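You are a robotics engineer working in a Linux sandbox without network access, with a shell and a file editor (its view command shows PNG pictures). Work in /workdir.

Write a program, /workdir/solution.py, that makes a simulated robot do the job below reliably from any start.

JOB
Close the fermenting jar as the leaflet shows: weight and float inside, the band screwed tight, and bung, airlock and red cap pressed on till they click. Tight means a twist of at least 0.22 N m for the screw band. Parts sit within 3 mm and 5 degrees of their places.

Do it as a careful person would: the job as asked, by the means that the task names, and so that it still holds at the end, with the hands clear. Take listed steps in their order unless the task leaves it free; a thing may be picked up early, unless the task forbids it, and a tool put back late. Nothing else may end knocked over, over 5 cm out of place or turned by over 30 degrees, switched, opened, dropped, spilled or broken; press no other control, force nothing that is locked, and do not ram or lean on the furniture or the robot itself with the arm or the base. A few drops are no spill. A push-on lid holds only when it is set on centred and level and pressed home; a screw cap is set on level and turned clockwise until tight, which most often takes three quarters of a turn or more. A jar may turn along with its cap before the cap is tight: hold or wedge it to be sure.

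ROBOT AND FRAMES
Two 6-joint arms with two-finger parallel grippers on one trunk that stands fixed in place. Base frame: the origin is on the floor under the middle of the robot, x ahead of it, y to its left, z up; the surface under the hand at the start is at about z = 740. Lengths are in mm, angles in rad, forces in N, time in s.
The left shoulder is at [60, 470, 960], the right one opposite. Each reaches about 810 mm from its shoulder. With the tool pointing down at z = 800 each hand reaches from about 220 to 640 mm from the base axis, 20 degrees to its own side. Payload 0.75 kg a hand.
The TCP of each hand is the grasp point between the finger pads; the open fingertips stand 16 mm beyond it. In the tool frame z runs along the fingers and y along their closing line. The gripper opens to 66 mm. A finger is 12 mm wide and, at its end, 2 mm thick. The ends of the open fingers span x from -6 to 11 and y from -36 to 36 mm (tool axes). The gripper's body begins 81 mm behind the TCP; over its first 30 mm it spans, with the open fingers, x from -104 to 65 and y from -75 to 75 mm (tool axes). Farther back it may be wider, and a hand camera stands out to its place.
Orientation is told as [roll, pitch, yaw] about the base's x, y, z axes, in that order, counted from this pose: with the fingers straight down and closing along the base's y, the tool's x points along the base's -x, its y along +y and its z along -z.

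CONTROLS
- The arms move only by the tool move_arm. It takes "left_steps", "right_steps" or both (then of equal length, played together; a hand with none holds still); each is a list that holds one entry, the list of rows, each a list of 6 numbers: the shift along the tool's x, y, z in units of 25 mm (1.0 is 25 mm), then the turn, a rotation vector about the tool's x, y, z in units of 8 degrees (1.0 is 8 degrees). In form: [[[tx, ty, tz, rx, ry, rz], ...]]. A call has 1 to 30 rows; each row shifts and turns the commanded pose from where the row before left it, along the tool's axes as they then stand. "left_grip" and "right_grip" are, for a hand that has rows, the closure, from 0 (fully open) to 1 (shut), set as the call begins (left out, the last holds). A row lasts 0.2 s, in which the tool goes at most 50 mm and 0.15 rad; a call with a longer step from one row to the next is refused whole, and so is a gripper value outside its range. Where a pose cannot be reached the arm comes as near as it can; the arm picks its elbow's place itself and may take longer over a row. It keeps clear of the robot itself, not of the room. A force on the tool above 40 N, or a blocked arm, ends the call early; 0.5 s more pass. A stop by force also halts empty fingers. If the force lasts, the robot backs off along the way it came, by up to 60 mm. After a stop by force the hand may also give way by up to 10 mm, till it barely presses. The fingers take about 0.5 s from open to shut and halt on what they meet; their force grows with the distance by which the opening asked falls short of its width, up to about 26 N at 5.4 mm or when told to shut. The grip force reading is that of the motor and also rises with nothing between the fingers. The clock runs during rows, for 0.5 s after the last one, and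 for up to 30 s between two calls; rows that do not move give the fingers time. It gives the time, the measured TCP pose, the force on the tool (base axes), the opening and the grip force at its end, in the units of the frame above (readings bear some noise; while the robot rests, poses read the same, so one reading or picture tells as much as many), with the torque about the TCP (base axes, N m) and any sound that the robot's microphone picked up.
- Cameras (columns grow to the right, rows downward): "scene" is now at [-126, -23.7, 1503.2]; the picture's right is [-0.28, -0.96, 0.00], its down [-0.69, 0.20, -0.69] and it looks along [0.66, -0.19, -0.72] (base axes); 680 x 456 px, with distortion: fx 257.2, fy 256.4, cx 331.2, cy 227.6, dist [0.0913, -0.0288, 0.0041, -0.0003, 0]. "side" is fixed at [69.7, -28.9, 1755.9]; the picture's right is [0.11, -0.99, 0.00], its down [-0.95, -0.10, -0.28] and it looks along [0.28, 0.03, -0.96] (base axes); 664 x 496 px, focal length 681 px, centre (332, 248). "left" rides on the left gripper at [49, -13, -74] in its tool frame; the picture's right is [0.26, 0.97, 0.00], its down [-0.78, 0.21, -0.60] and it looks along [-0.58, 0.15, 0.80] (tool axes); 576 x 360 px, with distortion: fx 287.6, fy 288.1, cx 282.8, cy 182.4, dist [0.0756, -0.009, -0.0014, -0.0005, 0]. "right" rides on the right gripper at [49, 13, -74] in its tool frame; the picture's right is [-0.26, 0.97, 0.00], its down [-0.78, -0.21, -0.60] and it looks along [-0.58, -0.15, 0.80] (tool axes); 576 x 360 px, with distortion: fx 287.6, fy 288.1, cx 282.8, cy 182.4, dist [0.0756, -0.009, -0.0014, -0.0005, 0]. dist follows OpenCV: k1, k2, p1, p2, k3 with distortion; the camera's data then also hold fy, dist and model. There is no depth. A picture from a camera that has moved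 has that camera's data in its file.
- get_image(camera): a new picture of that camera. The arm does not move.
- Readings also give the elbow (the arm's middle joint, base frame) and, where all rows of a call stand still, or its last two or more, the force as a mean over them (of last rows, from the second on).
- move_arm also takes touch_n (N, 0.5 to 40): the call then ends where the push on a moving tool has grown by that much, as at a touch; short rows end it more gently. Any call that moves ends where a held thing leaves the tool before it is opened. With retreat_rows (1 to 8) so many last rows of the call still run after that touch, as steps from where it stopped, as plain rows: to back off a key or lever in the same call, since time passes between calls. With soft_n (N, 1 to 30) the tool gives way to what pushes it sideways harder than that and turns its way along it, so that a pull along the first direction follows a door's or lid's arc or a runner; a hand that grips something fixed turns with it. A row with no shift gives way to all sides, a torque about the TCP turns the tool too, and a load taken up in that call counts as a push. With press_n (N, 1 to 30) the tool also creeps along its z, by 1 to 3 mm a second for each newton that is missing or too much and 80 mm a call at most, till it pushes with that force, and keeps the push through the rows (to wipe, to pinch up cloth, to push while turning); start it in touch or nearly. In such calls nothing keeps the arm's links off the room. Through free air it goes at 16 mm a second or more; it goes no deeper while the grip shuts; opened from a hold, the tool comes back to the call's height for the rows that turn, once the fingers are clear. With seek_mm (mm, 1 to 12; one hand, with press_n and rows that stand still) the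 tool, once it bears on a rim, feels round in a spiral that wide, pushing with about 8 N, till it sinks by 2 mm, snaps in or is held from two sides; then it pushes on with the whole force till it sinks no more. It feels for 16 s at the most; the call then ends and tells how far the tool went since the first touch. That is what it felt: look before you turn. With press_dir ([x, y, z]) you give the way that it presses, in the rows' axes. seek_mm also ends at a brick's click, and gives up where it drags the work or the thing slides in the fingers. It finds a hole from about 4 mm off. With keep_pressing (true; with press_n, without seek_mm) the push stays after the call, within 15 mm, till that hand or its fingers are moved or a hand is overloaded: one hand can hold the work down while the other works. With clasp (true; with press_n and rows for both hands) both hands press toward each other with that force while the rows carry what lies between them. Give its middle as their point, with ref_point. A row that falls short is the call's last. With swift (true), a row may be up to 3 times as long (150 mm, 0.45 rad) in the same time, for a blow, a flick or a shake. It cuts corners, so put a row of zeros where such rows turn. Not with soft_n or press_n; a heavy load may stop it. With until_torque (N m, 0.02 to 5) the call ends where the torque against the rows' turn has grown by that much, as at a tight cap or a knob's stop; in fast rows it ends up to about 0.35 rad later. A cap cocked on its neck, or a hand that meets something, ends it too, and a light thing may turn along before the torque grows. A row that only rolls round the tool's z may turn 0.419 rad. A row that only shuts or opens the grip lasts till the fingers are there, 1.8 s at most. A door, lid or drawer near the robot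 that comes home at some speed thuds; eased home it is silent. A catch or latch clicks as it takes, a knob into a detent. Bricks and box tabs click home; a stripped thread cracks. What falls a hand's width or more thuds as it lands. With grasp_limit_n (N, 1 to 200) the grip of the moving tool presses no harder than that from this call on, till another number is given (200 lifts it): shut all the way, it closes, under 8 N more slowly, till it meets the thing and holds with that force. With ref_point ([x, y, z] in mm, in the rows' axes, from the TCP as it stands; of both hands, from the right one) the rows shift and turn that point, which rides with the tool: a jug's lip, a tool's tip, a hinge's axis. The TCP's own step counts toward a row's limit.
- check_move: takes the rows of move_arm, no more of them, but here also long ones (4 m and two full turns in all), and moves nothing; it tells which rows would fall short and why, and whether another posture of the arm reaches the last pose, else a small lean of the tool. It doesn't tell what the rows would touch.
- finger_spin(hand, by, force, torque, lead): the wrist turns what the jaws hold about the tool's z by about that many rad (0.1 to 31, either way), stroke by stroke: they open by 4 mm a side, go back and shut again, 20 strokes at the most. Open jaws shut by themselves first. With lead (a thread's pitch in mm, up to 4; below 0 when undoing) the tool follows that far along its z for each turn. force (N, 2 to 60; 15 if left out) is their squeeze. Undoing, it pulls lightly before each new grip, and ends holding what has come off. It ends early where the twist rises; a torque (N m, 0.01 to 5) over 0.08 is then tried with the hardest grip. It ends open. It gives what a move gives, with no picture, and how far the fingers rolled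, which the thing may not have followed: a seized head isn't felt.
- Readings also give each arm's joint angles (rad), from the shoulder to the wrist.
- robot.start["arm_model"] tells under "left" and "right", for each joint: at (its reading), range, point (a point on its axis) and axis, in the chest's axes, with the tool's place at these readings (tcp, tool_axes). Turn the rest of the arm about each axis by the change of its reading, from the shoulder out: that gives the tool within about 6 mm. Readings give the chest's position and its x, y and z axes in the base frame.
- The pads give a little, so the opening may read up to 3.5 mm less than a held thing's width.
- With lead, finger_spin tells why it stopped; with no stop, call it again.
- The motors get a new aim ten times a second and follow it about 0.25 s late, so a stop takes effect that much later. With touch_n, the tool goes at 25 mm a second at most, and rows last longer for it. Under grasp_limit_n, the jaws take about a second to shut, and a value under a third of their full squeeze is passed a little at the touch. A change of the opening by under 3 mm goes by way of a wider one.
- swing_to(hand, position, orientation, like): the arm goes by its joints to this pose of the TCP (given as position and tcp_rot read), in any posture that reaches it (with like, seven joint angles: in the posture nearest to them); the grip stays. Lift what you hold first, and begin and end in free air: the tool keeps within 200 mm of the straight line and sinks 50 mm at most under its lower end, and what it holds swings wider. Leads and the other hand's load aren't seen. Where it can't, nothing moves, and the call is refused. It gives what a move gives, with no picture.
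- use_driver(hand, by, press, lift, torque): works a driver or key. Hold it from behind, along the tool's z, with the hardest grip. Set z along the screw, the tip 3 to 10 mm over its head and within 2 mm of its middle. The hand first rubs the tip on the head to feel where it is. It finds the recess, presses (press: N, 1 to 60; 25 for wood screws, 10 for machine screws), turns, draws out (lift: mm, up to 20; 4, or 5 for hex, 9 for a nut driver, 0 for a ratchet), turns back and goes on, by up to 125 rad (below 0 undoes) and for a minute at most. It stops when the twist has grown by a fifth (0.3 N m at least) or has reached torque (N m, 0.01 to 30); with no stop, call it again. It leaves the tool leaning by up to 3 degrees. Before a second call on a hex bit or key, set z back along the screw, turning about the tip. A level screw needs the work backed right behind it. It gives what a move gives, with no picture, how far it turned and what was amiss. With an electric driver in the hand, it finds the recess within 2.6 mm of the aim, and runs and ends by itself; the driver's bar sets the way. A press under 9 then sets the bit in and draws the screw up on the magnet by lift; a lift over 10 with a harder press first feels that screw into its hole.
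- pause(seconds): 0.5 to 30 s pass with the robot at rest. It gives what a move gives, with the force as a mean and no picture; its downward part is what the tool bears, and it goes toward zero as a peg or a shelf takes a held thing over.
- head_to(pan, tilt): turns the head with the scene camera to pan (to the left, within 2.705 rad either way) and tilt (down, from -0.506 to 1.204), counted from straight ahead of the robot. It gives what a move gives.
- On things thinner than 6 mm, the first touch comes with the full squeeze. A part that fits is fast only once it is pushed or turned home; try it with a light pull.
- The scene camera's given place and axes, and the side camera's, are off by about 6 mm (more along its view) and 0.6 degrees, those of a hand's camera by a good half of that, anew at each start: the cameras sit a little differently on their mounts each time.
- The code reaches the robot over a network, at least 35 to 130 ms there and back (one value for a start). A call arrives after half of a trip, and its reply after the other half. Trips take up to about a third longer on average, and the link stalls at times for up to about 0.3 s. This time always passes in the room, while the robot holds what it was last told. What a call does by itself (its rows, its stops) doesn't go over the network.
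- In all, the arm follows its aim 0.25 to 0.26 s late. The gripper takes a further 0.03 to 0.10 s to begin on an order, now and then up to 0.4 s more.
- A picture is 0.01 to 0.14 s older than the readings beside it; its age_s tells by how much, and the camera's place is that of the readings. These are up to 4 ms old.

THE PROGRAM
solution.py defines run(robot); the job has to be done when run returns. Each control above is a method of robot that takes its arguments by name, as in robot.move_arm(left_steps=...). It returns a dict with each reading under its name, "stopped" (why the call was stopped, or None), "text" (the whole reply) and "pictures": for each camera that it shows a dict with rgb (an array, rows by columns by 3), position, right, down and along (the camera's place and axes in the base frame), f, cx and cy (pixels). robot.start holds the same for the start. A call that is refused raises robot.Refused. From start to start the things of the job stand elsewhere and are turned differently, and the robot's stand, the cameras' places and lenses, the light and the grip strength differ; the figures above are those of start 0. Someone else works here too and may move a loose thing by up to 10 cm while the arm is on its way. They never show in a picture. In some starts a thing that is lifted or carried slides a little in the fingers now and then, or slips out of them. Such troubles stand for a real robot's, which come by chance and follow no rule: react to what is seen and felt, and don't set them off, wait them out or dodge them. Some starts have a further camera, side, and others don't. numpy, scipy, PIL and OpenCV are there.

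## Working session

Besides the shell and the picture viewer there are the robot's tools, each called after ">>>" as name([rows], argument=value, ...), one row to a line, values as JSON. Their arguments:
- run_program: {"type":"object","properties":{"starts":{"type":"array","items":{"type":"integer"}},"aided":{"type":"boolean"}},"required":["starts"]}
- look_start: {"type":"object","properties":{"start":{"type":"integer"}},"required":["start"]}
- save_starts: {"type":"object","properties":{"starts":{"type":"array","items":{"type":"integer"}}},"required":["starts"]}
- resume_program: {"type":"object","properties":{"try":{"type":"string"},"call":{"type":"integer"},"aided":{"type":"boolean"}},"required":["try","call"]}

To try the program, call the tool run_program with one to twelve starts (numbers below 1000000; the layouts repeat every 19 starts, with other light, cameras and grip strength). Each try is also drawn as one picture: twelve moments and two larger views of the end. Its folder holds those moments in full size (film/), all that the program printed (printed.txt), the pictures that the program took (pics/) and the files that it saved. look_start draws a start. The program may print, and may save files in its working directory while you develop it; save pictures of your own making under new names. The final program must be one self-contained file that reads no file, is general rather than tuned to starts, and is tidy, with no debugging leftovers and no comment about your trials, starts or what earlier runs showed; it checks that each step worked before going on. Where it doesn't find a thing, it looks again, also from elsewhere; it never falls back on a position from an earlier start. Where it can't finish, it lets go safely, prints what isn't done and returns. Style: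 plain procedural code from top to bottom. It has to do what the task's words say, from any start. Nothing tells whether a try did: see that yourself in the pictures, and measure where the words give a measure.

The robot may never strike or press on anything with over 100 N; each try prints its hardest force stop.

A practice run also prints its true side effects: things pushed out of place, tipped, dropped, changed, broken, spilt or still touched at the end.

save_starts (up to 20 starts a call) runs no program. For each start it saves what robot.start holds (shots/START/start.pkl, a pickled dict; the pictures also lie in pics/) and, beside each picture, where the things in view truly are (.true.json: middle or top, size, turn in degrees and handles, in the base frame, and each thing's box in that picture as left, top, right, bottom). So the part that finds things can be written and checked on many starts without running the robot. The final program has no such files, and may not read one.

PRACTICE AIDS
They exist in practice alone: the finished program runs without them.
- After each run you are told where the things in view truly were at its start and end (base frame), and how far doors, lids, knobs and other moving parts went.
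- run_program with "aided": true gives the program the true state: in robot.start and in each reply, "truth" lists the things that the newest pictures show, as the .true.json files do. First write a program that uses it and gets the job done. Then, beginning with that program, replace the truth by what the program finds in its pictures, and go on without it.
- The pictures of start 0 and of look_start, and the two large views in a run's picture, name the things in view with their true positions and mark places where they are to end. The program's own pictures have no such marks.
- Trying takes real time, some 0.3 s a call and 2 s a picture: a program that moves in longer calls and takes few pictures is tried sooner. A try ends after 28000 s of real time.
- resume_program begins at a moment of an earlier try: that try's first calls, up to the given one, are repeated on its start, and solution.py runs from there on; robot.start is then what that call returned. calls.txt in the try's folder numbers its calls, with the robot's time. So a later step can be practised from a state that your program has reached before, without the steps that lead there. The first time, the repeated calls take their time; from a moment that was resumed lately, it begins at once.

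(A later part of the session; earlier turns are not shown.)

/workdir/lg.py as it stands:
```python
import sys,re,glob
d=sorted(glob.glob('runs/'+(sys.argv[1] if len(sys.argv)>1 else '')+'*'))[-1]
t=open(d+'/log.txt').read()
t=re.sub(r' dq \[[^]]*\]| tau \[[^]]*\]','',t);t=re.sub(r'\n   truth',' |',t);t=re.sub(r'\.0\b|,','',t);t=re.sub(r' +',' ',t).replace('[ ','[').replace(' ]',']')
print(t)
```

```bash
cd /workdir && cat src/50_parts.py src/60_plan.py
```

```text
# ---------------------------------------------------------------- finding and measuring the parts

def body(name, foot, axis=UP, slack=(5.0, 1.5, 0.005)):
    """A part's supposed pose. The slack tells how far it may be off sideways, upward and in tilt."""
    return {"name": name, "foot": np.array(foot, float), "axis": np.array(axis, float), "slack": slack}


def size(name):
    """Radius and height."""
    return np.max(PROFILE[name], axis=0)


def girth(name):
    """The heights between which the part is widest."""
    levels = [z for r, z in PROFILE[name] if r > size(name)[0] - 3]
    return min(levels), max(levels)


def toppled(part):
    return part["axis"][2] < 0.8


def bulk(part):
    """The top's middle and the radius of an upright cylinder that holds the part."""
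    radius, height = (JAR_RADIUS, JAR_HEIGHT) if part["name"] == "jar" else size(part["name"])
    slant = np.hypot(*part["axis"][:2])
    middle = part["foot"] + height / 2 * part["axis"]
    return middle + (height / 2 * abs(part["axis"][2]) + radius * slant) * UP, max(radius, height / 2 * slant)


def hides(part, points, eye):
    """Which points the part hides from the eye."""
    rays = points[:, None] + unit(eye - points)[:, None] * np.arange(1.5, 90, 1.2)[:, None] - part["foot"]
    z = rays @ part["axis"]
    r = np.sqrt(np.maximum((rays * rays).sum(axis=-1) - z * z, 0)) + 0.1
    profile = PROFILE[part["name"]]
    inside = np.zeros(r.shape, bool)
    for (r0, z0), (r1, z1) in zip(profile, profile[1:] + profile[:1]):
        if z0 != z1:
            inside ^= ((z0 > z) != (z1 > z)) & (r < r0 + (z - z0) * (r1 - r0) / (z1 - z0))
    return inside.any(axis=1)


def outline(part, eye, others=()):
    """Points, tangents and outward directions along the edges of the part that the eye sees."""
    height = (eye - part["foot"]) @ part["axis"]
    toward = eye - part["foot"] - height * part["axis"]
    distance = np.linalg.norm(toward)
    frame = np.array([unit(toward), np.cross(part["axis"], unit(toward)), part["axis"]])
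    corners = np.array(PROFILE[part["name"]], float)
    sides = np.roll(corners, -1, axis=0) - corners
    normals = unit(sides[:, ::-1] * [1, -1])
    lines = []
    for k, (r, z) in enumerate(corners):
        for angle in np.linspace(0, 2 * np.pi, int(2.5 * r), endpoint=False):
            facing = normals[[k - 1, k]] @ [distance * np.cos(angle) - r, height - z] > 0
            if facing.sum() == 1 or (facing.all() and part["name"] not in GLASSY and normals[k - 1] @ normals[k] < 0.5):
                lines.append((angle, (r, 0, z), (0, 1, 0), np.insert(normals[k - 1] + normals[k], 1, 0)))
        if sides[k, 1] > 4 and sides[k, 0] == 0 and r < 0.9 * distance:
            lines += [(sense * np.arccos(r / distance), (r, 0, level), UP, (1, 0, 0))
                      for sense in (1, -1) for level in np.arange(z + 1.5, z + sides[k, 1] - 1, 2.0)]
    turns = turn(np.outer([line[0] for line in lines], UP))
    points, tangents, outward = np.einsum("nij,nkj->kni", turns, np.array([line[1:] for line in lines])) @ frame
    points = points + part["foot"]
    solids = [part] + [other for other in others if other["name"] not in (part["name"], "airlock")]
    seen = ~np.any([hides(solid, points, eye) for solid in solids], axis=0) & (points[:, 2] > ground(points) - 5)
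    return points[seen], tangents[seen], outward[seen]


def drawn(view, part, others=()):
    """The part's outline as far as the picture shows it: points, pixels and normals."""
    points, tangents, outward = outline(part, view["place"], others)
    pixels, normals = trace(view, points, tangents, outward)
    seen = sample(view["free"], pixels) > 0.9
    return points[seen], pixels[seen], normals[seen]


def plate(view, name):
    """The image in which a part's edges are sought."""
    return GLASSY[name] * tint(view, COLOUR[name]) if name in GLASSY else view["image"]


def likeness(view, part, reach, others=()):
    """How well the part's outline fits the picture when it is shifted by up to reach pixels."""
    points, tangents, outward = outline(part, view["place"], others)
    pixels, normals = trace(view, points, tangents, outward)
    if part["name"] in GLASSY:
        slope = -np.dstack(np.gradient(cv2.GaussianBlur(plate(view, part["name"]), (0, 0), 1.2))[::-1])
        field = slope / np.hypot(np.linalg.norm(slope, axis=-1, keepdims=True), 2.0)
    else:
        field, normals = view["grain"], doubled(normals)
    field = np.pad(field * view["free"][..., None], ((2 * reach + 1,) * 2, (2 * reach + 1,) * 2, (0, 0)))
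    total = np.zeros((2 * reach + 1, 2 * reach + 1), np.float32)
    corners = np.clip(np.round(pixels).astype(int) + reach + 1, 0, np.array(field.shape[1::-1]) - len(total))
    for (x, y), normal in zip(corners, normals):
        total += field[y:y + len(total), x:x + len(total)] @ normal
    return total / (len(points) + 10)


def search(views, parts, span, rise=0.0, others=()):
    """The parts shifted together to where they fit the views best, within span sideways and rise upward."""
    across, upward = np.arange(-span, span + 0.1, 0.5), np.arange(-rise, rise + 0.1, 0.5)
    shifts = np.stack(np.meshgrid(across, across, upward), axis=-1)
    score = -0.1 * (np.linalg.norm(shifts, axis=-1) / span) ** 2
    for view in views:
        for part in parts:
            if len(drawn(view, part, [*parts, *others])[0]) > 15:
                middle = part["foot"] + size(part["name"])[1] / 2 * part["axis"]
                moves = project(view, middle + shifts) - project(view, middle)
                reach = int(min(np.abs(moves).max(), 100)) + 2
                fits = likeness(view, part, reach, [*parts, *others])
                score = score + sample(fits + cv2.dilate(fits, None), moves + reach)
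    return [dict(part, foot=part["foot"] + shifts.reshape(-1, 3)[score.argmax()], score=score.max()) for part in parts]


def ranked(views, guesses, span, rise=0.0, others=()):
    """Several guesses at one part, each shifted to where it fits, the best first."""
    found = [search(views, [guess], span, rise, others)[0] for guess in guesses]
    return sorted(found, key=lambda part: -part["score"])


def fit(views, parts, joined=0):
    """Fit parts to the edges in the views; so many first parts may also shift as one. The first
    camera counts as exact, the others may be a little off. Each part gets its share of matched edges."""
    parts, given, views = [dict(part) for part in parts], views, [dict(view) for view in views]
    slacks = [np.repeat([*part["slack"], 0.2], [2, 1, 2, 1]) for part in parts]
    spread = np.r_[np.ravel(slacks), np.zeros(3), np.full(3 * len(views) - 3, 2.0)]
    together = np.zeros((len(spread), 3))
    together[:6 * joined] = np.tile(np.eye(6, 3) * [5, 5, 1.5], (joined, 1))
    basis = np.c_[np.diag(spread), together]
    total = np.zeros(basis.shape[1])
    for reach in (4, 3, 2.5, 2):
        rows, misses, weights, owners = [np.zeros((0, len(spread)))], [], [], []
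        for i, view in enumerate(views):
            for j, part in enumerate(parts):
                points, pixels, normals = drawn(view, part, parts)
                if len(points) < 8:
                    continue
                found, weight = edges(plate(view, part["name"]), pixels, normals, reach)
                slope = np.array([((project(view, points + 0.1 * step) - pixels) * normals).sum(axis=1) * 10
                                  for step in np.eye(3)]).T
                row = np.zeros((len(points), len(spread)))
                row[:, 6 * j:6 * j + 6] = np.c_[slope, np.cross(points - part["foot"], slope)]
                row[:, 6 * len(parts) + 3 * i:][:, :3] = -slope
                rows.append(row)
                misses += list(((found - pixels) * normals).sum(axis=1))
                weights += list(weight)
                owners += [j] * len(points)
        rows, misses, weights, owners = np.vstack(rows) @ basis, np.array(misses), np.array(weights), np.array(owners)
        left = 0.3 * misses
        for _ in range(6):
            trust = weights / (1 + (4 * left / reach) ** 2) / EDGE_DOUBT
            step = np.linalg.solve((rows.T * trust) @ rows + np.eye(len(total)), (rows.T * trust) @ misses - total)
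            left = misses - rows @ step
        total += step
        part_changes, view_changes = np.split(basis @ step, [6 * len(parts)])
        matched = np.minimum(2 * weights, 1) * (np.abs(left) < 1)
        for j, (part, change) in enumerate(zip(parts, part_changes.reshape(-1, 6))):
            part.update(foot=part["foot"] + change[:3], axis=turn(change[3:]) @ part["axis"],
                        match=matched[owners == j].sum() / ((owners == j).sum() + 10))
        for view, change in zip(views, view_changes.reshape(-1, 3)):
            view["place"] = view["place"] + change
    for old, new in zip(given, views):
        old["drift"] = new["place"] - old["place"]
    return parts


def candidates(views, name, lying, count):
    """The spots where the views agree that something of the part's colour and size rests, with their scores."""
    radius = size(name)[0]
    low, high = (radius, radius) if lying else girth(name)
    spots = np.dstack([GRID, ground(GRID)]).astype(np.float32)
    total, sightings = 0.0, 1.0
    for view in views:
        away = unit((spots - view["place"]) * [1, 1, 0])
        across = np.cross(UP, away)
        rims = [(-away, low, -1), (away, high, 1), (across, (low + high) / 2, 0), (-across, (low + high) / 2, 0)]
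        colour, contrasts, seen = np.maximum(tint(view, COLOUR[name]), -0.2), [], 1.0
        for outward, z, rise in rims:
            inner, outer = (project(view, spots + (radius + gap) * outward + (z + gap * rise) * UP)
                            for gap in ((-5, 16) if lying else (-3, 5)))
            contrasts.append(sample(colour, inner) - sample(colour, outer))
            seen = seen * sample(view["free"], inner) * sample(view["free"], outer)
        total, sightings = total + seen * np.sort(contrasts, axis=0)[:3].mean(axis=0), sightings + seen
    score, found = total / sightings, []
    for _ in range(count):
        found.append((spots.reshape(-1, 3)[score.argmax()], score.max()))
        score[apart(GRID, found[-1][0]) < 25] = -9
    return [(spot, colour) for spot, colour in found if colour > 0.12]


def resting(name, spot, axis):
    """The part at that spot of the table or the board: upright, lying or upside down."""
    radius, height = size(name)
    if abs(axis[2]) > 0.7:
        return body(name, spot + height * (axis[2] < 0) * UP, axis)
    return body(name, spot + radius * UP - np.mean(girth(name)) * axis, axis, (5.0, 1.5, 0.02))


def postures(name, spot, lying):
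    """The ways in which the part may stand at that spot, or those in which it may rest there toppled."""
    if lying:
        axes = [about(2, k * np.pi / 8)[0] for k in range(16)] + [-UP] * (name == "bung")
        return [resting(name, spot, axis) for axis in axes]
    in_hole = name in ("bung", "airlock") and spot[2] > TABLE_Z
    return [body(name, spot - depth * UP) for depth in (0, STEM)[:1 + in_hole]]


def recognise(views, guesses):
    """The best of several guesses at one part, fitted to the views."""
    return max((fit(views, [part])[0] for part in ranked(views, guesses, 12)[:3]), key=lambda part: part["match"])


def find(views, name):
    """The part where the views show it, or None. One that was seen before may be there still, or have toppled."""
    found = [dict(recognise(views, [things[name]]), colour=0.2)] if name in things else []
    for lying in (False, True)[:1 + (name in things and name in SLENDER)]:
        found += [dict(recognise(views, postures(name, spot, lying)), colour=colour)
                  for spot, colour in candidates(views, name, lying, 5 - 2 * lying)]
    least = 0.3 if name == "airlock" else 0.55
    found = [part for part in found if part["match"] > least + max(0.28 - part["colour"], 0)]
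    return max(found, key=lambda part: part["match"] + part["colour"], default=None)



# ---------------------------------------------------------------- choosing hands and the jar's place

def level(name):
    """Height of a seated part's foot over the jar's foot."""
    if name == "jar":
        return 0.0
    return level(SEAT[name][0]) + SEAT[name][1] - THREAD_TRAVEL * (name == "band" and "screwing" in done)


def fitted():
    return [name for name in ORDER if name in done]


def loose():
    return [name for name in ORDER if name not in done]


def stack(without=None):
    """The jar and the parts on it, as they ought to stand."""
    foot = at_height(things["jar"]["foot"], TABLE_Z)
    return [body("jar", foot, slack=(0.5, 0.5, 0.003))] + [
        body(name, foot + level(name) * UP, slack=(SEAT[name][3], 0.7, SEAT[name][4]))
        for name in fitted() if name != without]


def stack_top(names):
    return TABLE_Z + max([JAR_HEIGHT] + [level(name) + size(name)[1] for name in names])


def spare_reach(hand, places, z, lean):
    """How far the arm is from being too straight or too folded with its fingertips there."""
    length = WRIST + TIP[2]
    wrist = np.hypot(apart(places, SHOULDER[hand]) - length * np.sin(lean), z + length * np.cos(lean) - SHOULDER[hand][2])
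    return np.minimum(590 - wrist, wrist - 175)


def hand_points(hand, tip, lean, roll=0.0):
    place, axes = forward(hand, inverse(hand, tip, lean, roll))
    return place + HAND @ axes.T


def room(points, places, radius, top):
    """The gap between the hand's points and upright cylinders standing at those places."""
    return np.maximum(apart(np.asarray(places)[..., None, :], points) - radius, points[:, 2] - top).min(axis=-1)


def ease_at(hand, name, tip, lean, roll=0.0):
    """The least of the spare reach and of the room round the hand while it holds that thing there.
    The far side of the table, where the leaflet stands, is left alone."""
    points = hand_points(hand, tip, lean, roll)
    gaps = [(points[:, 2] - ground(points)).min() + 5, max(tip[0] + 110, 540) - points[:, 0].max()]
    for top, radius in (bulk(things[other]) for other in loose() if other != name):
        gaps.append(room(points, top, radius, top[2]))
    return min(spare_reach(hand, tip, tip[2] + 50, lean), min(gaps) + 15, 35)


def grasp_point(part):
    return part["foot"] + (GRASP[part["name"]][0] + 3) * part["axis"]


def ways(part, places):
    """How easily each hand, lean and roll brings the part to a jar at each of those places.
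    A toppled part that the hand could not hold upright must be laid down anew, and even that has a limit."""
    name, tip, ease = part["name"], grasp_point(part), {}
    top = stack_top(ORDER[:ORDER.index(name)])
    for hand in SIDE:
        for rank, lean in enumerate(TOPPLED_LEANS if toppled(part) else STEEP_LEANS if name == "weight" else LEANS):
            x, y, z = part["axis"] @ forward(hand, inverse(hand, tip, lean))[1]
            roll, erect = float(np.clip(np.arctan2(-y, -x), -2.9, 2.9)), np.arctan2(np.hypot(x, y), -z)
            at_jar = np.minimum(spare_reach(hand, places, top + GRASP[name][0] + 20, min(erect, FLATTEST_LEAN)),
                                room(hand_points(hand, tip, lean, roll), places, JAR_RADIUS, top) + 10)
            cost = 1.5 * rank + 30 * abs(np.sin(lean) * np.sin(roll)) + 99 * (erect > 2.5)
            merit = np.minimum(ease_at(hand, name, tip, lean, roll), at_jar) - cost
            ease[hand, lean, roll] = np.minimum(merit, merit / 10) if erect > FLATTEST_LEAN else merit
    return ease


def best_way(name):
    ease = ways(things[name], things["jar"]["foot"])
    return max(ease, key=ease.get)


def screwing_ease(hand, places):
    return np.minimum(spare_reach(hand, places, TABLE_Z + JAR_HEIGHT + 25, 0.0), 40)


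def hurdle(places, gap, without=None):
    """Height of the loose parts that stand within that gap of those places."""
    bulks = [bulk(things[name]) for name in loose() if name != without]
    return np.max([0 * places[..., 0]] + [(top[2] - TABLE_Z) * (apart(places, top) < radius + gap) for top, radius in bulks], axis=0)


def jar_hurdle(places, gap):
    return np.maximum(hurdle(places, JAR_RADIUS + gap + 10), BOARD[2] * (beyond_board(places) < JAR_RADIUS + gap))


def work_area(step, margin):
    """Places from the board to the jar, and so on the table, with a margin to either side."""
    jar, middle = things["jar"]["foot"][:2], board["pose"][:2]
    corners = np.array([jar + [0, 60 + margin], middle - [60, margin], middle + [60 + margin / 2, 300]])
    places = GRID[::step, ::step].reshape(-1, 2)
    return places[((places > corners.min(axis=0)) & (places < corners.max(axis=0))).all(axis=1)]


def free_spot(hand):
    """Foot, lean and roll with which the hand puts its part down so that it is easily picked up again."""
    name, erect, jar = held(hand), upright(hand, 0)[0], things["jar"]["foot"]
    attitudes = [(erect, 0.0)] if erect < 1 else [(erect - np.pi / 2, 0.0), (np.pi / 2 - erect, np.copysign(2.9, attitude(hand)[1]))]
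    places = work_area(5, 110)
    places = places[(np.abs(beyond_board(places)) > 38) & (apart(places, jar) > 90) & (hurdle(places, 50, name) == 0)]
    choices = [(-np.inf, things[name]["foot"], *attitudes[0])]
    for spot in np.c_[places, ground(places)] if name != "jar" else ():
        for lean, roll in attitudes:
            part = resting(name, spot, forward(hand, inverse(hand, spot, lean, roll))[1] @ arms[hand]["load"]["axis"])
            points = hand_points(hand, grasp_point(part), lean, roll)
            ease = min(ease_at(hand, name, grasp_point(part), lean, roll), max(ways(part, jar).values()) + 8,
                       room(points, jar, JAR_RADIUS, stack_top(fitted())) + 10)
            choices.append((ease - 0.02 * apart(spot, board["pose"]), part["foot"], lean, roll))
    return max(choices, key=lambda choice: choice[0])[1:]


def best_place():
    """Where the jar should stand for the remaining steps, and the hand and lean that take it there.
    Once it holds parts, it is moved only for a good reason."""
    jar, places = things["jar"]["foot"], work_area(2, 0)
    places = np.vstack([jar[:2], places[(jar_hurdle(places, 14) == 0) & (apart(places, jar) > 25)]])
    lifts = jar_hurdle(np.linspace(jar[:2], places, 20), 8).max(axis=0)
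    eases = [np.max(list(ways(things[name], places).values()), axis=0) for name in loose()]
    if "screwing" not in done:
        eases.append(np.maximum(*[screwing_ease(hand, places) for hand in SIDE]))
    merit = np.min(eases, axis=0) + 0.3 * np.mean(eases, axis=0) - 0.04 * apart(places, jar) - 0.08 * lifts
    choices = [(merit[0] + (30 if fitted() else 8), jar, None, None)]
    for k in np.argsort(-merit[1:])[:100] + 1:
        for hand in SIDE:
            for lean in (0.8,) if "airlock" in done else (0.5, 0.65, 0.8):
                ease = min(ease_at(hand, "jar", at_height(end, TABLE_Z + GRASP["jar"][0]), lean) for end in (jar, places[k]))
                cost = 2 * max(20 - ease, 0) + lean + apart(jar, SHOULDER[hand]) / 1000
                choices.append((merit[k] - cost, at_height(places[k], jar[2]), hand, lean))
    return max(choices, key=lambda choice: choice[0])[1:]
```

```bash
cd /workdir && cat src/70_look.py dev/wrap.py dev/ed.py mk.sh dev/sm.py dev/lg.py dev/td.py
```

```text
# ---------------------------------------------------------------- getting about and looking

def ahead(hand, point):
    return unit((point - SHOULDER[hand]) * [1, 1, 0])


def within_reach(hand, point, lean, roll=0.0, ref=TIP):
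    """The point, drawn back toward the shoulder as far as need be."""
    nearer = [point - back * ahead(hand, point) for back in range(0, 300, 5)]
    return next((each for each in nearer if reaches(hand, each, lean, roll, ref, bend=0.4)), point)


def travel(hand, point, lean, roll=0.0, ref=TIP, **options):
    """Bring the tool's lowest point ref there, by way of a height at which it clears the things."""
    here, old = where(hand, ref), attitude(hand)
    near_jar = "jar" in lost or apart(np.linspace(here, point, 20), things["jar"]["foot"]).min() < 170
    height = stack_top(fitted()) + 30 if near_jar else TABLE_Z + 125
    if apart(here, point) > 50 or abs(roll - old[1]) > 0.6:
        if here[2] < height - 12:
            move(hand, within_reach(hand, at_height(here, height), *old, ref), *old, ref, step=30)
        if point[2] < height - 12:
            move(hand, within_reach(hand, at_height(point, height), lean, roll, ref), lean, roll, ref, step=40, **options)
    move(hand, within_reach(hand, point, lean, roll, ref), lean, roll, ref, step=30, **options)


def rise(hand, by, **options):
    """Lift straight up, the first bit of the way without the elbow."""
    target = where(hand) + by * UP
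    nudge(hand, min(by, 25) * UP, **options)
    if where(hand)[2] < target[2] - 8:
        move(hand, within_reach(hand, target, *attitude(hand)), *attitude(hand), **options)


def park(hand):
    if np.linalg.norm(where(hand) - park_place(hand)) > 30:
        travel(hand, park_place(hand), 0.2)


def watch(hand, distance=170, also=()):
    """Set the hand beside the jar so that its camera sees the parts on it."""
    point = at_height(things["jar"]["foot"], stack_top([*fitted(), *also]) + 30)
    point -= distance * ahead(hand, point)
    if np.linalg.norm(where(hand) - point) > 20:
        travel(hand, point, 0.5, opening=FULL_OPENING)


def make_way(hand, point):
    """Park the other arm if it is near the way on which this hand goes there."""
    way = np.linspace(SHOULDER[hand], point + 40 * ahead(hand, point), 30)
    if apart(way[:, None], np.linspace(SHOULDER[OTHER[hand]], where(OTHER[hand]), 30)).min() < 200:
        park(OTHER[hand])


def gaze(hand, target, lean, roll, height):
    """Views of the target with the fingertips at that height: one, or none if it is out of reach."""
    camera = arms[hand]["mount"]["place"]
    sight = np.array([-0.38, -0.1 * SIDE[hand], 0.92])
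    for each in sorted(np.arange(-0.4, 0.95, 0.05), key=lambda other: abs(other - lean)):
        upward = (about(1, -each) @ DOWN @ about(2, roll))[2]
        ref = camera + sight * (target[2] - height - upward @ (camera - TIP)) / (upward @ sight)
        place, axes = forward(hand, inverse(hand, target, each, roll, ref))
        tip = place + axes @ TIP
        if reaches(hand, target, each, roll, ref) and 170 < tip[0] < 470 and apart(tip, SHOULDER[hand]) > 270:
            travel(hand, tip, each, roll, opening=None if held(hand) else FULL_OPENING)
            return [look(hand)]
    return []


def get_bearings():
    """Calibrate both arms on the board, and find the things in the same pictures."""
    for hand in SIDE:
        swing(hand, inverse(hand, park_place(hand), 0.2))
    find_board()
    views = []
    for hand, side in SIDE.items():
        for lean, roll, height in ((0.45, 1.3, 960), (0.0, 0.8, 1000), (0.25, 0.1, 930),
                                   (0.6, -0.3, 930), (0.35, -1.3, 990), (-0.1, -0.6, 950)):
            views += gaze(hand, at_height(board["pose"], TABLE_Z + BOARD[2]), lean, side * roll, height)
        park(hand)
    if not calibrate(views):
        raise RuntimeError("the arms could not be calibrated on the board")
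    survey([locate_view(view) for view in views])


def survey(views):
    """Find the lost things: in these views, then round where they last were, then all over the table."""
    targets = [things[name]["foot"] + [*shift, 0] for name in lost if name in things for shift in NEARBY]
    targets += [at_height(board["pose"], TABLE_Z + 40) + [*shift, 0] for shift in ALL_OVER]
    for target in [None, *targets]:
        for hand in SIDE if target is not None else ():
            park(OTHER[hand])
            views = views + gaze(hand, target, 0.2, 0.0, max(stack_top(fitted()) + 50, 960))
        for name in list(lost) if views else ():
            if part := find(views, name):
                things[name] = part
                lost.remove(name)
        if not lost:
            return
    raise RuntimeError(f"not found: {', '.join(lost)}")


def lose(name):
    """Note that a thing has to be looked for, and give up what was being done."""
    if name not in lost:
        lost.append(name)
    raise RuntimeError(f"the {name} is not where it should be")


def load(hand):
    """The part in the hand, where the readings put it."""
    place, axes = pose(hand)
    held = arms[hand]["load"]
    tilt = {"bung": 0.005, "cap": 0.007, "airlock": 0.06}.get(held["name"], 0.02)
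    return body(held["name"], place + axes @ held["foot"], axes @ held["axis"], (3.0, 3.0, tilt))


def keep_load(hand, part):
    place, axes = pose(hand)
    arms[hand]["load"] = body(part["name"], (part["foot"] - place) @ axes, part["axis"] @ axes)


def observe(hand, guesses=()):
    """Measure the jar with its parts, and a further part for which there are guesses, with both
    hands' cameras. This also refines the small gap between the two arms' calibrations."""
    views = [look(hand), look(OTHER[hand])]
    views[1]["place"] = views[1]["place"] + SIDE[hand] * link["gap"]
    known = stack(guesses and guesses[0]["name"])
    extra = ranked(views, guesses, 7, 7, known)[:1]
    parts = fit(views, search(views, known, 12, 4, extra) + extra, len(known))
    if max(part["match"] for part in parts[:len(known)]) < 0.4:
        lose("jar")
    things["jar"] = parts[0]
    link["gap"] = link["gap"] + 0.7 * SIDE[hand] * views[1]["drift"]
    return {part["name"]: part for part in parts}




# ======================= dev wrapper
import pickle, time, traceback, faulthandler
T0=time.time();LIMIT=3000;_WD=open('watchdog.txt','w')
def _dog():
    faulthandler.dump_traceback_later(240,exit=True,file=_WD)
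    if time.time()-T0>LIMIT: raise SystemExit('dev time limit')
np.set_printoptions(precision=1,suppress=True,linewidth=200)
REC=[];TRUTH={};DRV=[]
def log(*a):
    with open('log.txt','a') as f: _print(*a,file=f)
def _note(r):
    for t in r.get('truth') or []:
        if t['name'].split()[0] in('fermenting','pickling','airlock','screw','rubber'): TRUTH[t['name'].split()[-1]]=t
    if r.get('heard'): log('   >>>',r['heard'])
    if r.get('stopped'): log('   STOPPED',r['stopped'])
    ex=[l for l in r['text'].split('\n') if not l.startswith(('left_','right_','chest','head','clock','heard')) and 'pictures' not in r]
    if ex and 'left_position' in r: log('   TEXT',ex)
    return r
class _R:
    def __init__(s,r): s.r=r;s.start=r.start;s.Refused=r.Refused;s.n=0;_note(r.start)
    def __getattr__(s,k):
        def f(**a):
            _dog();s.n+=1;r=_note(getattr(s.r,k)(**a))
            if k=='get_image':
                c=a['camera'];REC.append(dict(n=s.n,cam=c,tag=TAG[-1],pic={k:v for k,v in r['pictures'][c].items() if k!='rgb'},last={k:v for k,v in link['reply'].items() if k not in('pictures','text','truth')},truth=dict(TRUTH),state=pickle.loads(pickle.dumps((arms,board,things,done)))))
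            return r
        return f
TAG=['']
_drive=drive
def drive(hand,path,*a,**k):
    q0=joints(hand);L=arms[hand]['lead'].copy();_drive(hand,path,*a,**k);DRV.append((hand,q0,np.array(path)[1:][-2:],L,joints(hand),k,TAG[-1]))
HT=dict(jar=135,weight=26,lid=18,band=18,bung=24,airlock=76,float=41,cap=12)
def tfoot(n): t=TRUTH[n];return np.array([*t['centre'][:2],t['foot_top_z'][0]])
def clock(): return '%.0f'%link['reply']['clock']
def _short(x):
    if isinstance(x,dict): return x.get('name','{}')
    if isinstance(x,(tuple,list)): return '('+' '.join(_short(y) for y in x[:4])+')'
    if isinstance(x,(float,np.floating)): return '%.2f'%x
    return str(x)
def _trace(name,enter=False):
    f=globals().get(name)
    if f is None: return
    def g(*a,**k):
        if enter: TAG.append(name+' '+' '.join(x for x in a if isinstance(x,str)));log(clock(),'#%d'%link['robot'].n,name,*map(_short,a))
        n0=link['robot'].n
        try: r=f(*a,**k)
        finally:
            if enter: TAG.pop()
        if not enter: log('     ',name,*[_short(x) for x in a if not isinstance(x,np.ndarray)],'->',_short(r),'[%d]'%(link['robot'].n-n0),*([reading(a[0],'wrist_force')] if name in('lower','twist') else []))
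        return r
    globals()[name]=g
for _n in 'survey arrange_jar do_step inspect pick bring_over is_seated touch_band set_down let_go take_stock press_by_sides press_cap insert'.split(): _trace(_n,True)
for _n in 'lower settle grip twist best_place'.split(): _trace(_n)
_observe=observe
def observe(hand,extra=(),*a,**k):
    P=_observe(hand,extra,*a,**k);n=list(P)[-1];s=SEAT[n][0] if n in SEAT else n
    o='   obs#%d '%link['robot'].n+' '.join('%s%.0f'%(m[:2],p['match']*100) for m,p in P.items())
    mid=lambda m:P[m]['foot']+P[m]['axis']*HT[m]/2*[1,1,0]
    o+=f" {n}-{s} {mid(n)-mid(s)} tilt {np.degrees(P[n]['axis'][:2])}"
    if n in TRUTH and s in TRUTH: o+=f" TRUE {tfoot(n)-tfoot(s)} tilt {TRUTH[n]['tilt']} abs err {mid(s)-tfoot(s)}"
    log(o);return P
_find=find
def _say(p,n): return 'None' if not p else f"{p['foot']} ax {np.round(p['axis'],2).tolist()} m {p['match']:.2f} c {p.get('colour',0):.2f} mid {p['foot']+HT[n]/2*p['axis']}"
def _tr(n): return f"TRUE {TRUTH[n]['centre']} t{TRUTH[n]['tilt']}" if n in TRUTH else ''
def find(views,name):
    k=name in things;p=_find(views,name)
    if k or not p: log('   find',name,_say(p,name),_tr(name))
    return p
_inspect=inspect
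def inspect(hand,name,*a):
    _inspect(hand,name,*a);log('   saw',_say(things[name],name),_tr(name))
_print=print
def print(*a): _print(*a);log('PRINT',*a)
_run=run
def run(robot):
    _dog()
    try: _run(_R(robot))
    except BaseException: log(traceback.format_exc())
    finally: log('END',clock(),'real %.0f'%(time.time()-T0));faulthandler.cancel_dump_traceback_later();pickle.dump((REC,DRV),open('rec.pkl','wb'))
def picture(c): return link['robot'].get_image(camera=c)['pictures'][c]
import re,glob
def sub(f,a,b,n=1):
    f=glob.glob('/workdir/src/'+f+'*')[0] if f[0].isdigit() else f
    s=open(f).read();assert s.count(a)>=1,(f,a);assert n!=1 or s.count(a)==1,('many',f,a);open(f,'w').write(s.replace(a,b))
def fn(name,new):
    for f in glob.glob('/workdir/src/*.py'):
        s=open(f).read();m=re.search(r'^def '+name+r'\(.*?(?=^\S|\Z)',s,re.S|re.M)
        if m:
            new=new.strip('\n');open(f,'w').write(s[:m.start()]+(new+'\n\n\n' if new else '')+s[m.end():]);return
    raise KeyError(name)
#!/bin/bash
cd /workdir; cat src/*.py "$@" > solution.py; python3 -c "import ast;ast.parse(open('solution.py').read())"; grep -n "^ *while " solution.py; wc -l solution.py
# python3 dev/sm.py RUNGLOB : one-paragraph summary per try
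import sys,re,glob
for d in sorted(glob.glob('runs/'+sys.argv[1])):
    o='';n=0
    for l in open(d+'/log.txt'):
        w=l.split()
        if not w: continue
        if 'do_step' in l and l[0].isdigit(): o+=f' |{w[3][:4].upper()}{w[0]}'
        elif w[0]=='PRINT': o+=' !'+' '.join(w[2:])[:44]+'!'
        elif w[0]=='>>>': o+=' '+''.join(w[1:]).replace('snap','+').replace('pop','-').replace(',','');n+=l.count('snap')-l.count('pop')
        elif 'press_' in l and l[0].isdigit(): o+=' p'+(w[3][0].upper() if len(w)>3 else 'C')
        elif 'set_down' in l and l[0].isdigit(): o+=' down'
        elif 'pick' in l and 'jar' in l and l[0].isdigit(): o+=' mvjar'
        elif w[0] in('END','STOPPED','Traceback'): o+=' '+l.strip()
    print(d[5:],'clicks',n,o)
# python3 dev/lg.py RUNGLOB step1,step2 : compact log of those steps
import sys,re,glob
for d in sorted(glob.glob('runs/'+sys.argv[1])):
    on=False;o=''
    for l in open(d+'/log.txt'):
        l=l.rstrip() or " "
        if 'do_step' in l and l[0].isdigit(): on=l.split()[-1] in sys.argv[2].split(',')
        if 'arrange_jar' in l and l[0].isdigit() and 'jar' in sys.argv[2].split(','): on=True
        if not on or (len(sys.argv)>3 and not re.search(sys.argv[3],l)): continue
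        s=re.sub(r'\s+',' ',l.strip()).replace('[ ','[').replace(' ]',']').replace(' left','L').replace(' right','R').replace('. ',' ').replace('.]',']').replace(' -> ','>').replace('abs err','abs')
        if s.startswith('twist'): s=s.split('>')[1].split()[0]
        if s.startswith('settle'): s='s'+s.split('[')[1][:-1]+('' if 'True' in s else '!')
        o+=('\n' if l[0].isdigit() and 'let_go' not in l or 'obs#' in l or 'PRINT' in l else ' ')+s
    print('==',d[5:],o)
exec(open('dev/off.py').read())
R,D=pickle.load(open(f'runs/{sys.argv[1]}/rec.pkl','rb'));n=0
for h,q0,p,L,q,k,t in D:
    if re.search(sys.argv[2],t):
        n+=1
        if not int(sys.argv[3])<=n<int(sys.argv[4]): continue
        P=lambda q:forward(h,q)[0]+forward(h,q)[1]@[0,0,28]
        A=about(2,SIDE[h]*q0[0]);I=lambda x:np.round(1000*x).astype(int)
        print(len(p),'want',(P(p[-1])-P(q0))@A,'err',(P(q)-P(p[-1]))@A,'dq',I(p[-1]-q0)[[0,1,4]],'eq',I(q-p[-1]),'L',I(L[:,[1,2,4]].T.ravel()),'q4 %.2f'%q[4])
```

```bash
cd /workdir && python3 dev/sm.py '045*'; python3 dev/lg.py '045_start5' airlock | cut -c1-420 | head -40
```

```text
045_start0 clicks 3  |CALI0 |JAR'52 mvjar |WEIG95 |LID143 |BAND177 |SCRE219 !the jar is not where it should be! |SCRE384 !the jar is not where it should be! |SCRE463 !the jar is not where it should be! |SCRE542 |BUNG647 + |AIRL689 !the airlock has shifted in the fingers! down |AIRL751 !the airlock is not where it should be! |AIRL787 !the airlock has shifted in the fingers! down |AIRL854 !the airlock is not where it should be! |AIRL873 + |FLOA934 |CAP982 - pB + pA - pB + pA - pB + pA - pB + pA pC + !not all of these have clicked: bung, airlock! |CAP1246 END 1246 real 1838
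045_start1 clicks 3  |CALI0 |JAR'52 mvjar |WEIG99 |LID155 |BAND198 |SCRE255 |BUNG344 + |AIRL384 + |FLOA437 |CAP493 pC + END 558 real 886
045_start3 clicks 3  |CALI0 |JAR'52 mvjar |WEIG95 |LID146 |BAND197 |SCRE259 |BUNG355 + |AIRL390 + |FLOA457 |CAP503 pC - pB + pA pC - pB + pA - pB + pA - pB + !not all of these have clicked: bung, airlock! |CAP738 pC + END 761 real 1067
045_start5 clicks 3  |CALI0 |JAR'51 mvjar |WEIG94 !the weight does not sit in its place! |WEIG169 |LID233 |BAND269 |SCRE313 !the jar is not where it should be! |SCRE477 !the jar is not where it should be! |SCRE587 !the jar is not where it should be! |SCRE669 !the jar is not where it should be! |SCRE746 |BUNG839 + |AIRL898 !the airlock could not be brought into its se! down |AIRL1056 + - pB + |FLOA1161 |CAP1209 pC + END 1292 real 1697
045_start6 clicks 3  |CALI0 |JAR'50 mvjar |WEIG106 |LID162 |BAND196 |SCRE232 |BUNG324 + |AIRL372 + |FLOA415 |CAP457 pC + END 518 real 837
045_start8 clicks 3  |CALI0 |JAR'51 |WEIG51 !the weight is not where it should be! |WEIG95 |LID163 |BAND206 |SCRE268 !screw failed the band is not screwed down ti! |BUNG432 + |AIRL476 + |FLOA534 |CAP589 pC - pB + pA - pB + pA - pB + pA pC + END 833 real 1241
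== 045_start5 
898 #542 do_step airlock
898 #542 inspectL airlock 0.50 -0.00 saw [439.1 142.7 739.4] ax [-0.0, 0.0, 1.0] m 0.69 c 0.00 mid [439.1 142.7 777.4] TRUE [436.0, 142.0, 778.0] t0
910 #548 pickL airlock 0.50 -0.00 s1 lowerL>-0.04 [5] [3.2 -1.1 -1] gripL 0 9>31.40 [1]
925 #557 insertL airlock
925 #557 bring_overL airlock
obs#562 ja77 we71 li79 ba86 bu75 ai55 airlock-bung [-23.1 29.5 55.1] tilt [1.5 -3] TRUE [-23 29 54] tilt 0 abs [3.2 0.9 -1.2] s1 s8!
obs#574 ja81 we73 li72 ba86 bu69 ai57 airlock-bung [-1.7 3.2 27.2] tilt [-3.4 6] TRUE [-1 3 24] tilt 8 abs [3 1 -1.4] s1 s8!
obs#586 ja81 we67 li76 ba85 bu67 ai56 airlock-bung [-2.2 5.4 26] tilt [-3 4.2] TRUE [-2 5 23] tilt 6 abs [3.3 1 -1] s1 s8!
obs#598 ja81 we69 li74 ba83 bu67 ai53 airlock-bung [-0.8 4.5 29.4] tilt [-3.5 5.8] TRUE [-1 5 26] tilt 8 abs [3.3 1 -1.2] s3 s8!
obs#612 ja83 we71 li77 ba85 bu65 ai54 airlock-bung [-2.6 5 27.6] tilt [-3.5 5.1] TRUE [-3 5 24] tilt 7 abs [2.9 1.1 -1.1] s1 s4
obs#620 ja83 we69 li79 ba85 bu70 ai56 airlock-bung [-0.9 2.8 26.5] tilt [-0.2 4] TRUE [-2 3 24] tilt 4 abs [2.9 1 -0.9] s3 s8!
obs#634 ja82 we65 li76 ba84 bu71 ai47 airlock-bung [-2.7 4.4 27.4] tilt [-3.2 6.3] TRUE [-3 4 24] tilt 8 abs [2.4 1.2 -0.8] s1 s8!
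obs#646 ja85 we69 li77 ba83 bu70 ai46 airlock-bung [-2.8 4.6 26.5] tilt [-3.7 3.6] TRUE [-3 4 23] tilt 7 abs [2.9 0.9 -1]
PRINT Trouble: the airlock could not be brought into its seat
1028 #646 take_stock
1036 #648 survey ()
1036 #648 set_downL lowerL>0.67 [6] [9.5 -15.9 -0.5] 1052 #656 let_goL gripL 50>50.20 [1]
1056 #659 arrange_jar best_place>([279 111.9 739] None None) [0]
1056 #659 do_step airlock
1056 #659 inspectL airlock 0.50 -0.08 saw [379.1 -100.8 758.7] ax [-0.01, 0.09, 1.0] m 0.51 c 0.00 mid [378.5 -97.3 796.5] TRUE [376.0, -98.0, 796.0] t0
1058 #661 pickL airlock 0.50 -0.08 s8! lowerL>-0.03 [5] [5.9 -8.9 -0.6] gripL 0 9>31.00 [1]
1082 #677 insertL airlock
1082 #677 bring_overL airlock
obs#682 ja81 we69 li79 ba86 bu75 ai55 airlock-bung [-22 31.6 52.3] tilt [2.8 -4] TRUE [-21 30 50] tilt 5 abs [3.1 0.8 -1.2] s1 s8!
obs#694 ja80 we71 li76 ba86 bu68 ai62 airlock-bung [-1 3.9 27.3] tilt [-2.9 4.7] TRUE [-1 3 25] tilt 4 abs [3.4 0.5 -1.4] s1 s2
obs#700 ja82 we71 li73 ba86 bu68 ai64 airlock-bung [-1.1 1.8 27.3] tilt [-1.6 2.6] TRUE [-1 1 26] tilt 2 abs [3.3 0.6 -1.5] s0 lowerL>0.27 [3] [1.8 -1.4 -0.9] lowerL>0.09 [1] [-0.2 -0.2 -1] >>> snap lowerL>9.06 [4] [1.7 -4.2 -0.3] 1122 #708 let_goL >>> pop gripL 50>50.00 [1]
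1127 #711 press_by_sides bung
obs#718 ja82 we76 li76 ba88 bu81 ai55 airlock-bung [0.1 -0.2 12.6] tilt [0.2 -0.2] TRUE [0 0 12] tilt 0 abs [0.7 1.9 -1.2] s8! gripR 0 6>22.20 [1] >>> snap lowerR>12.05 [1] [0.8 2.9 0.3] gripR 66.00>65.90 [1]
```

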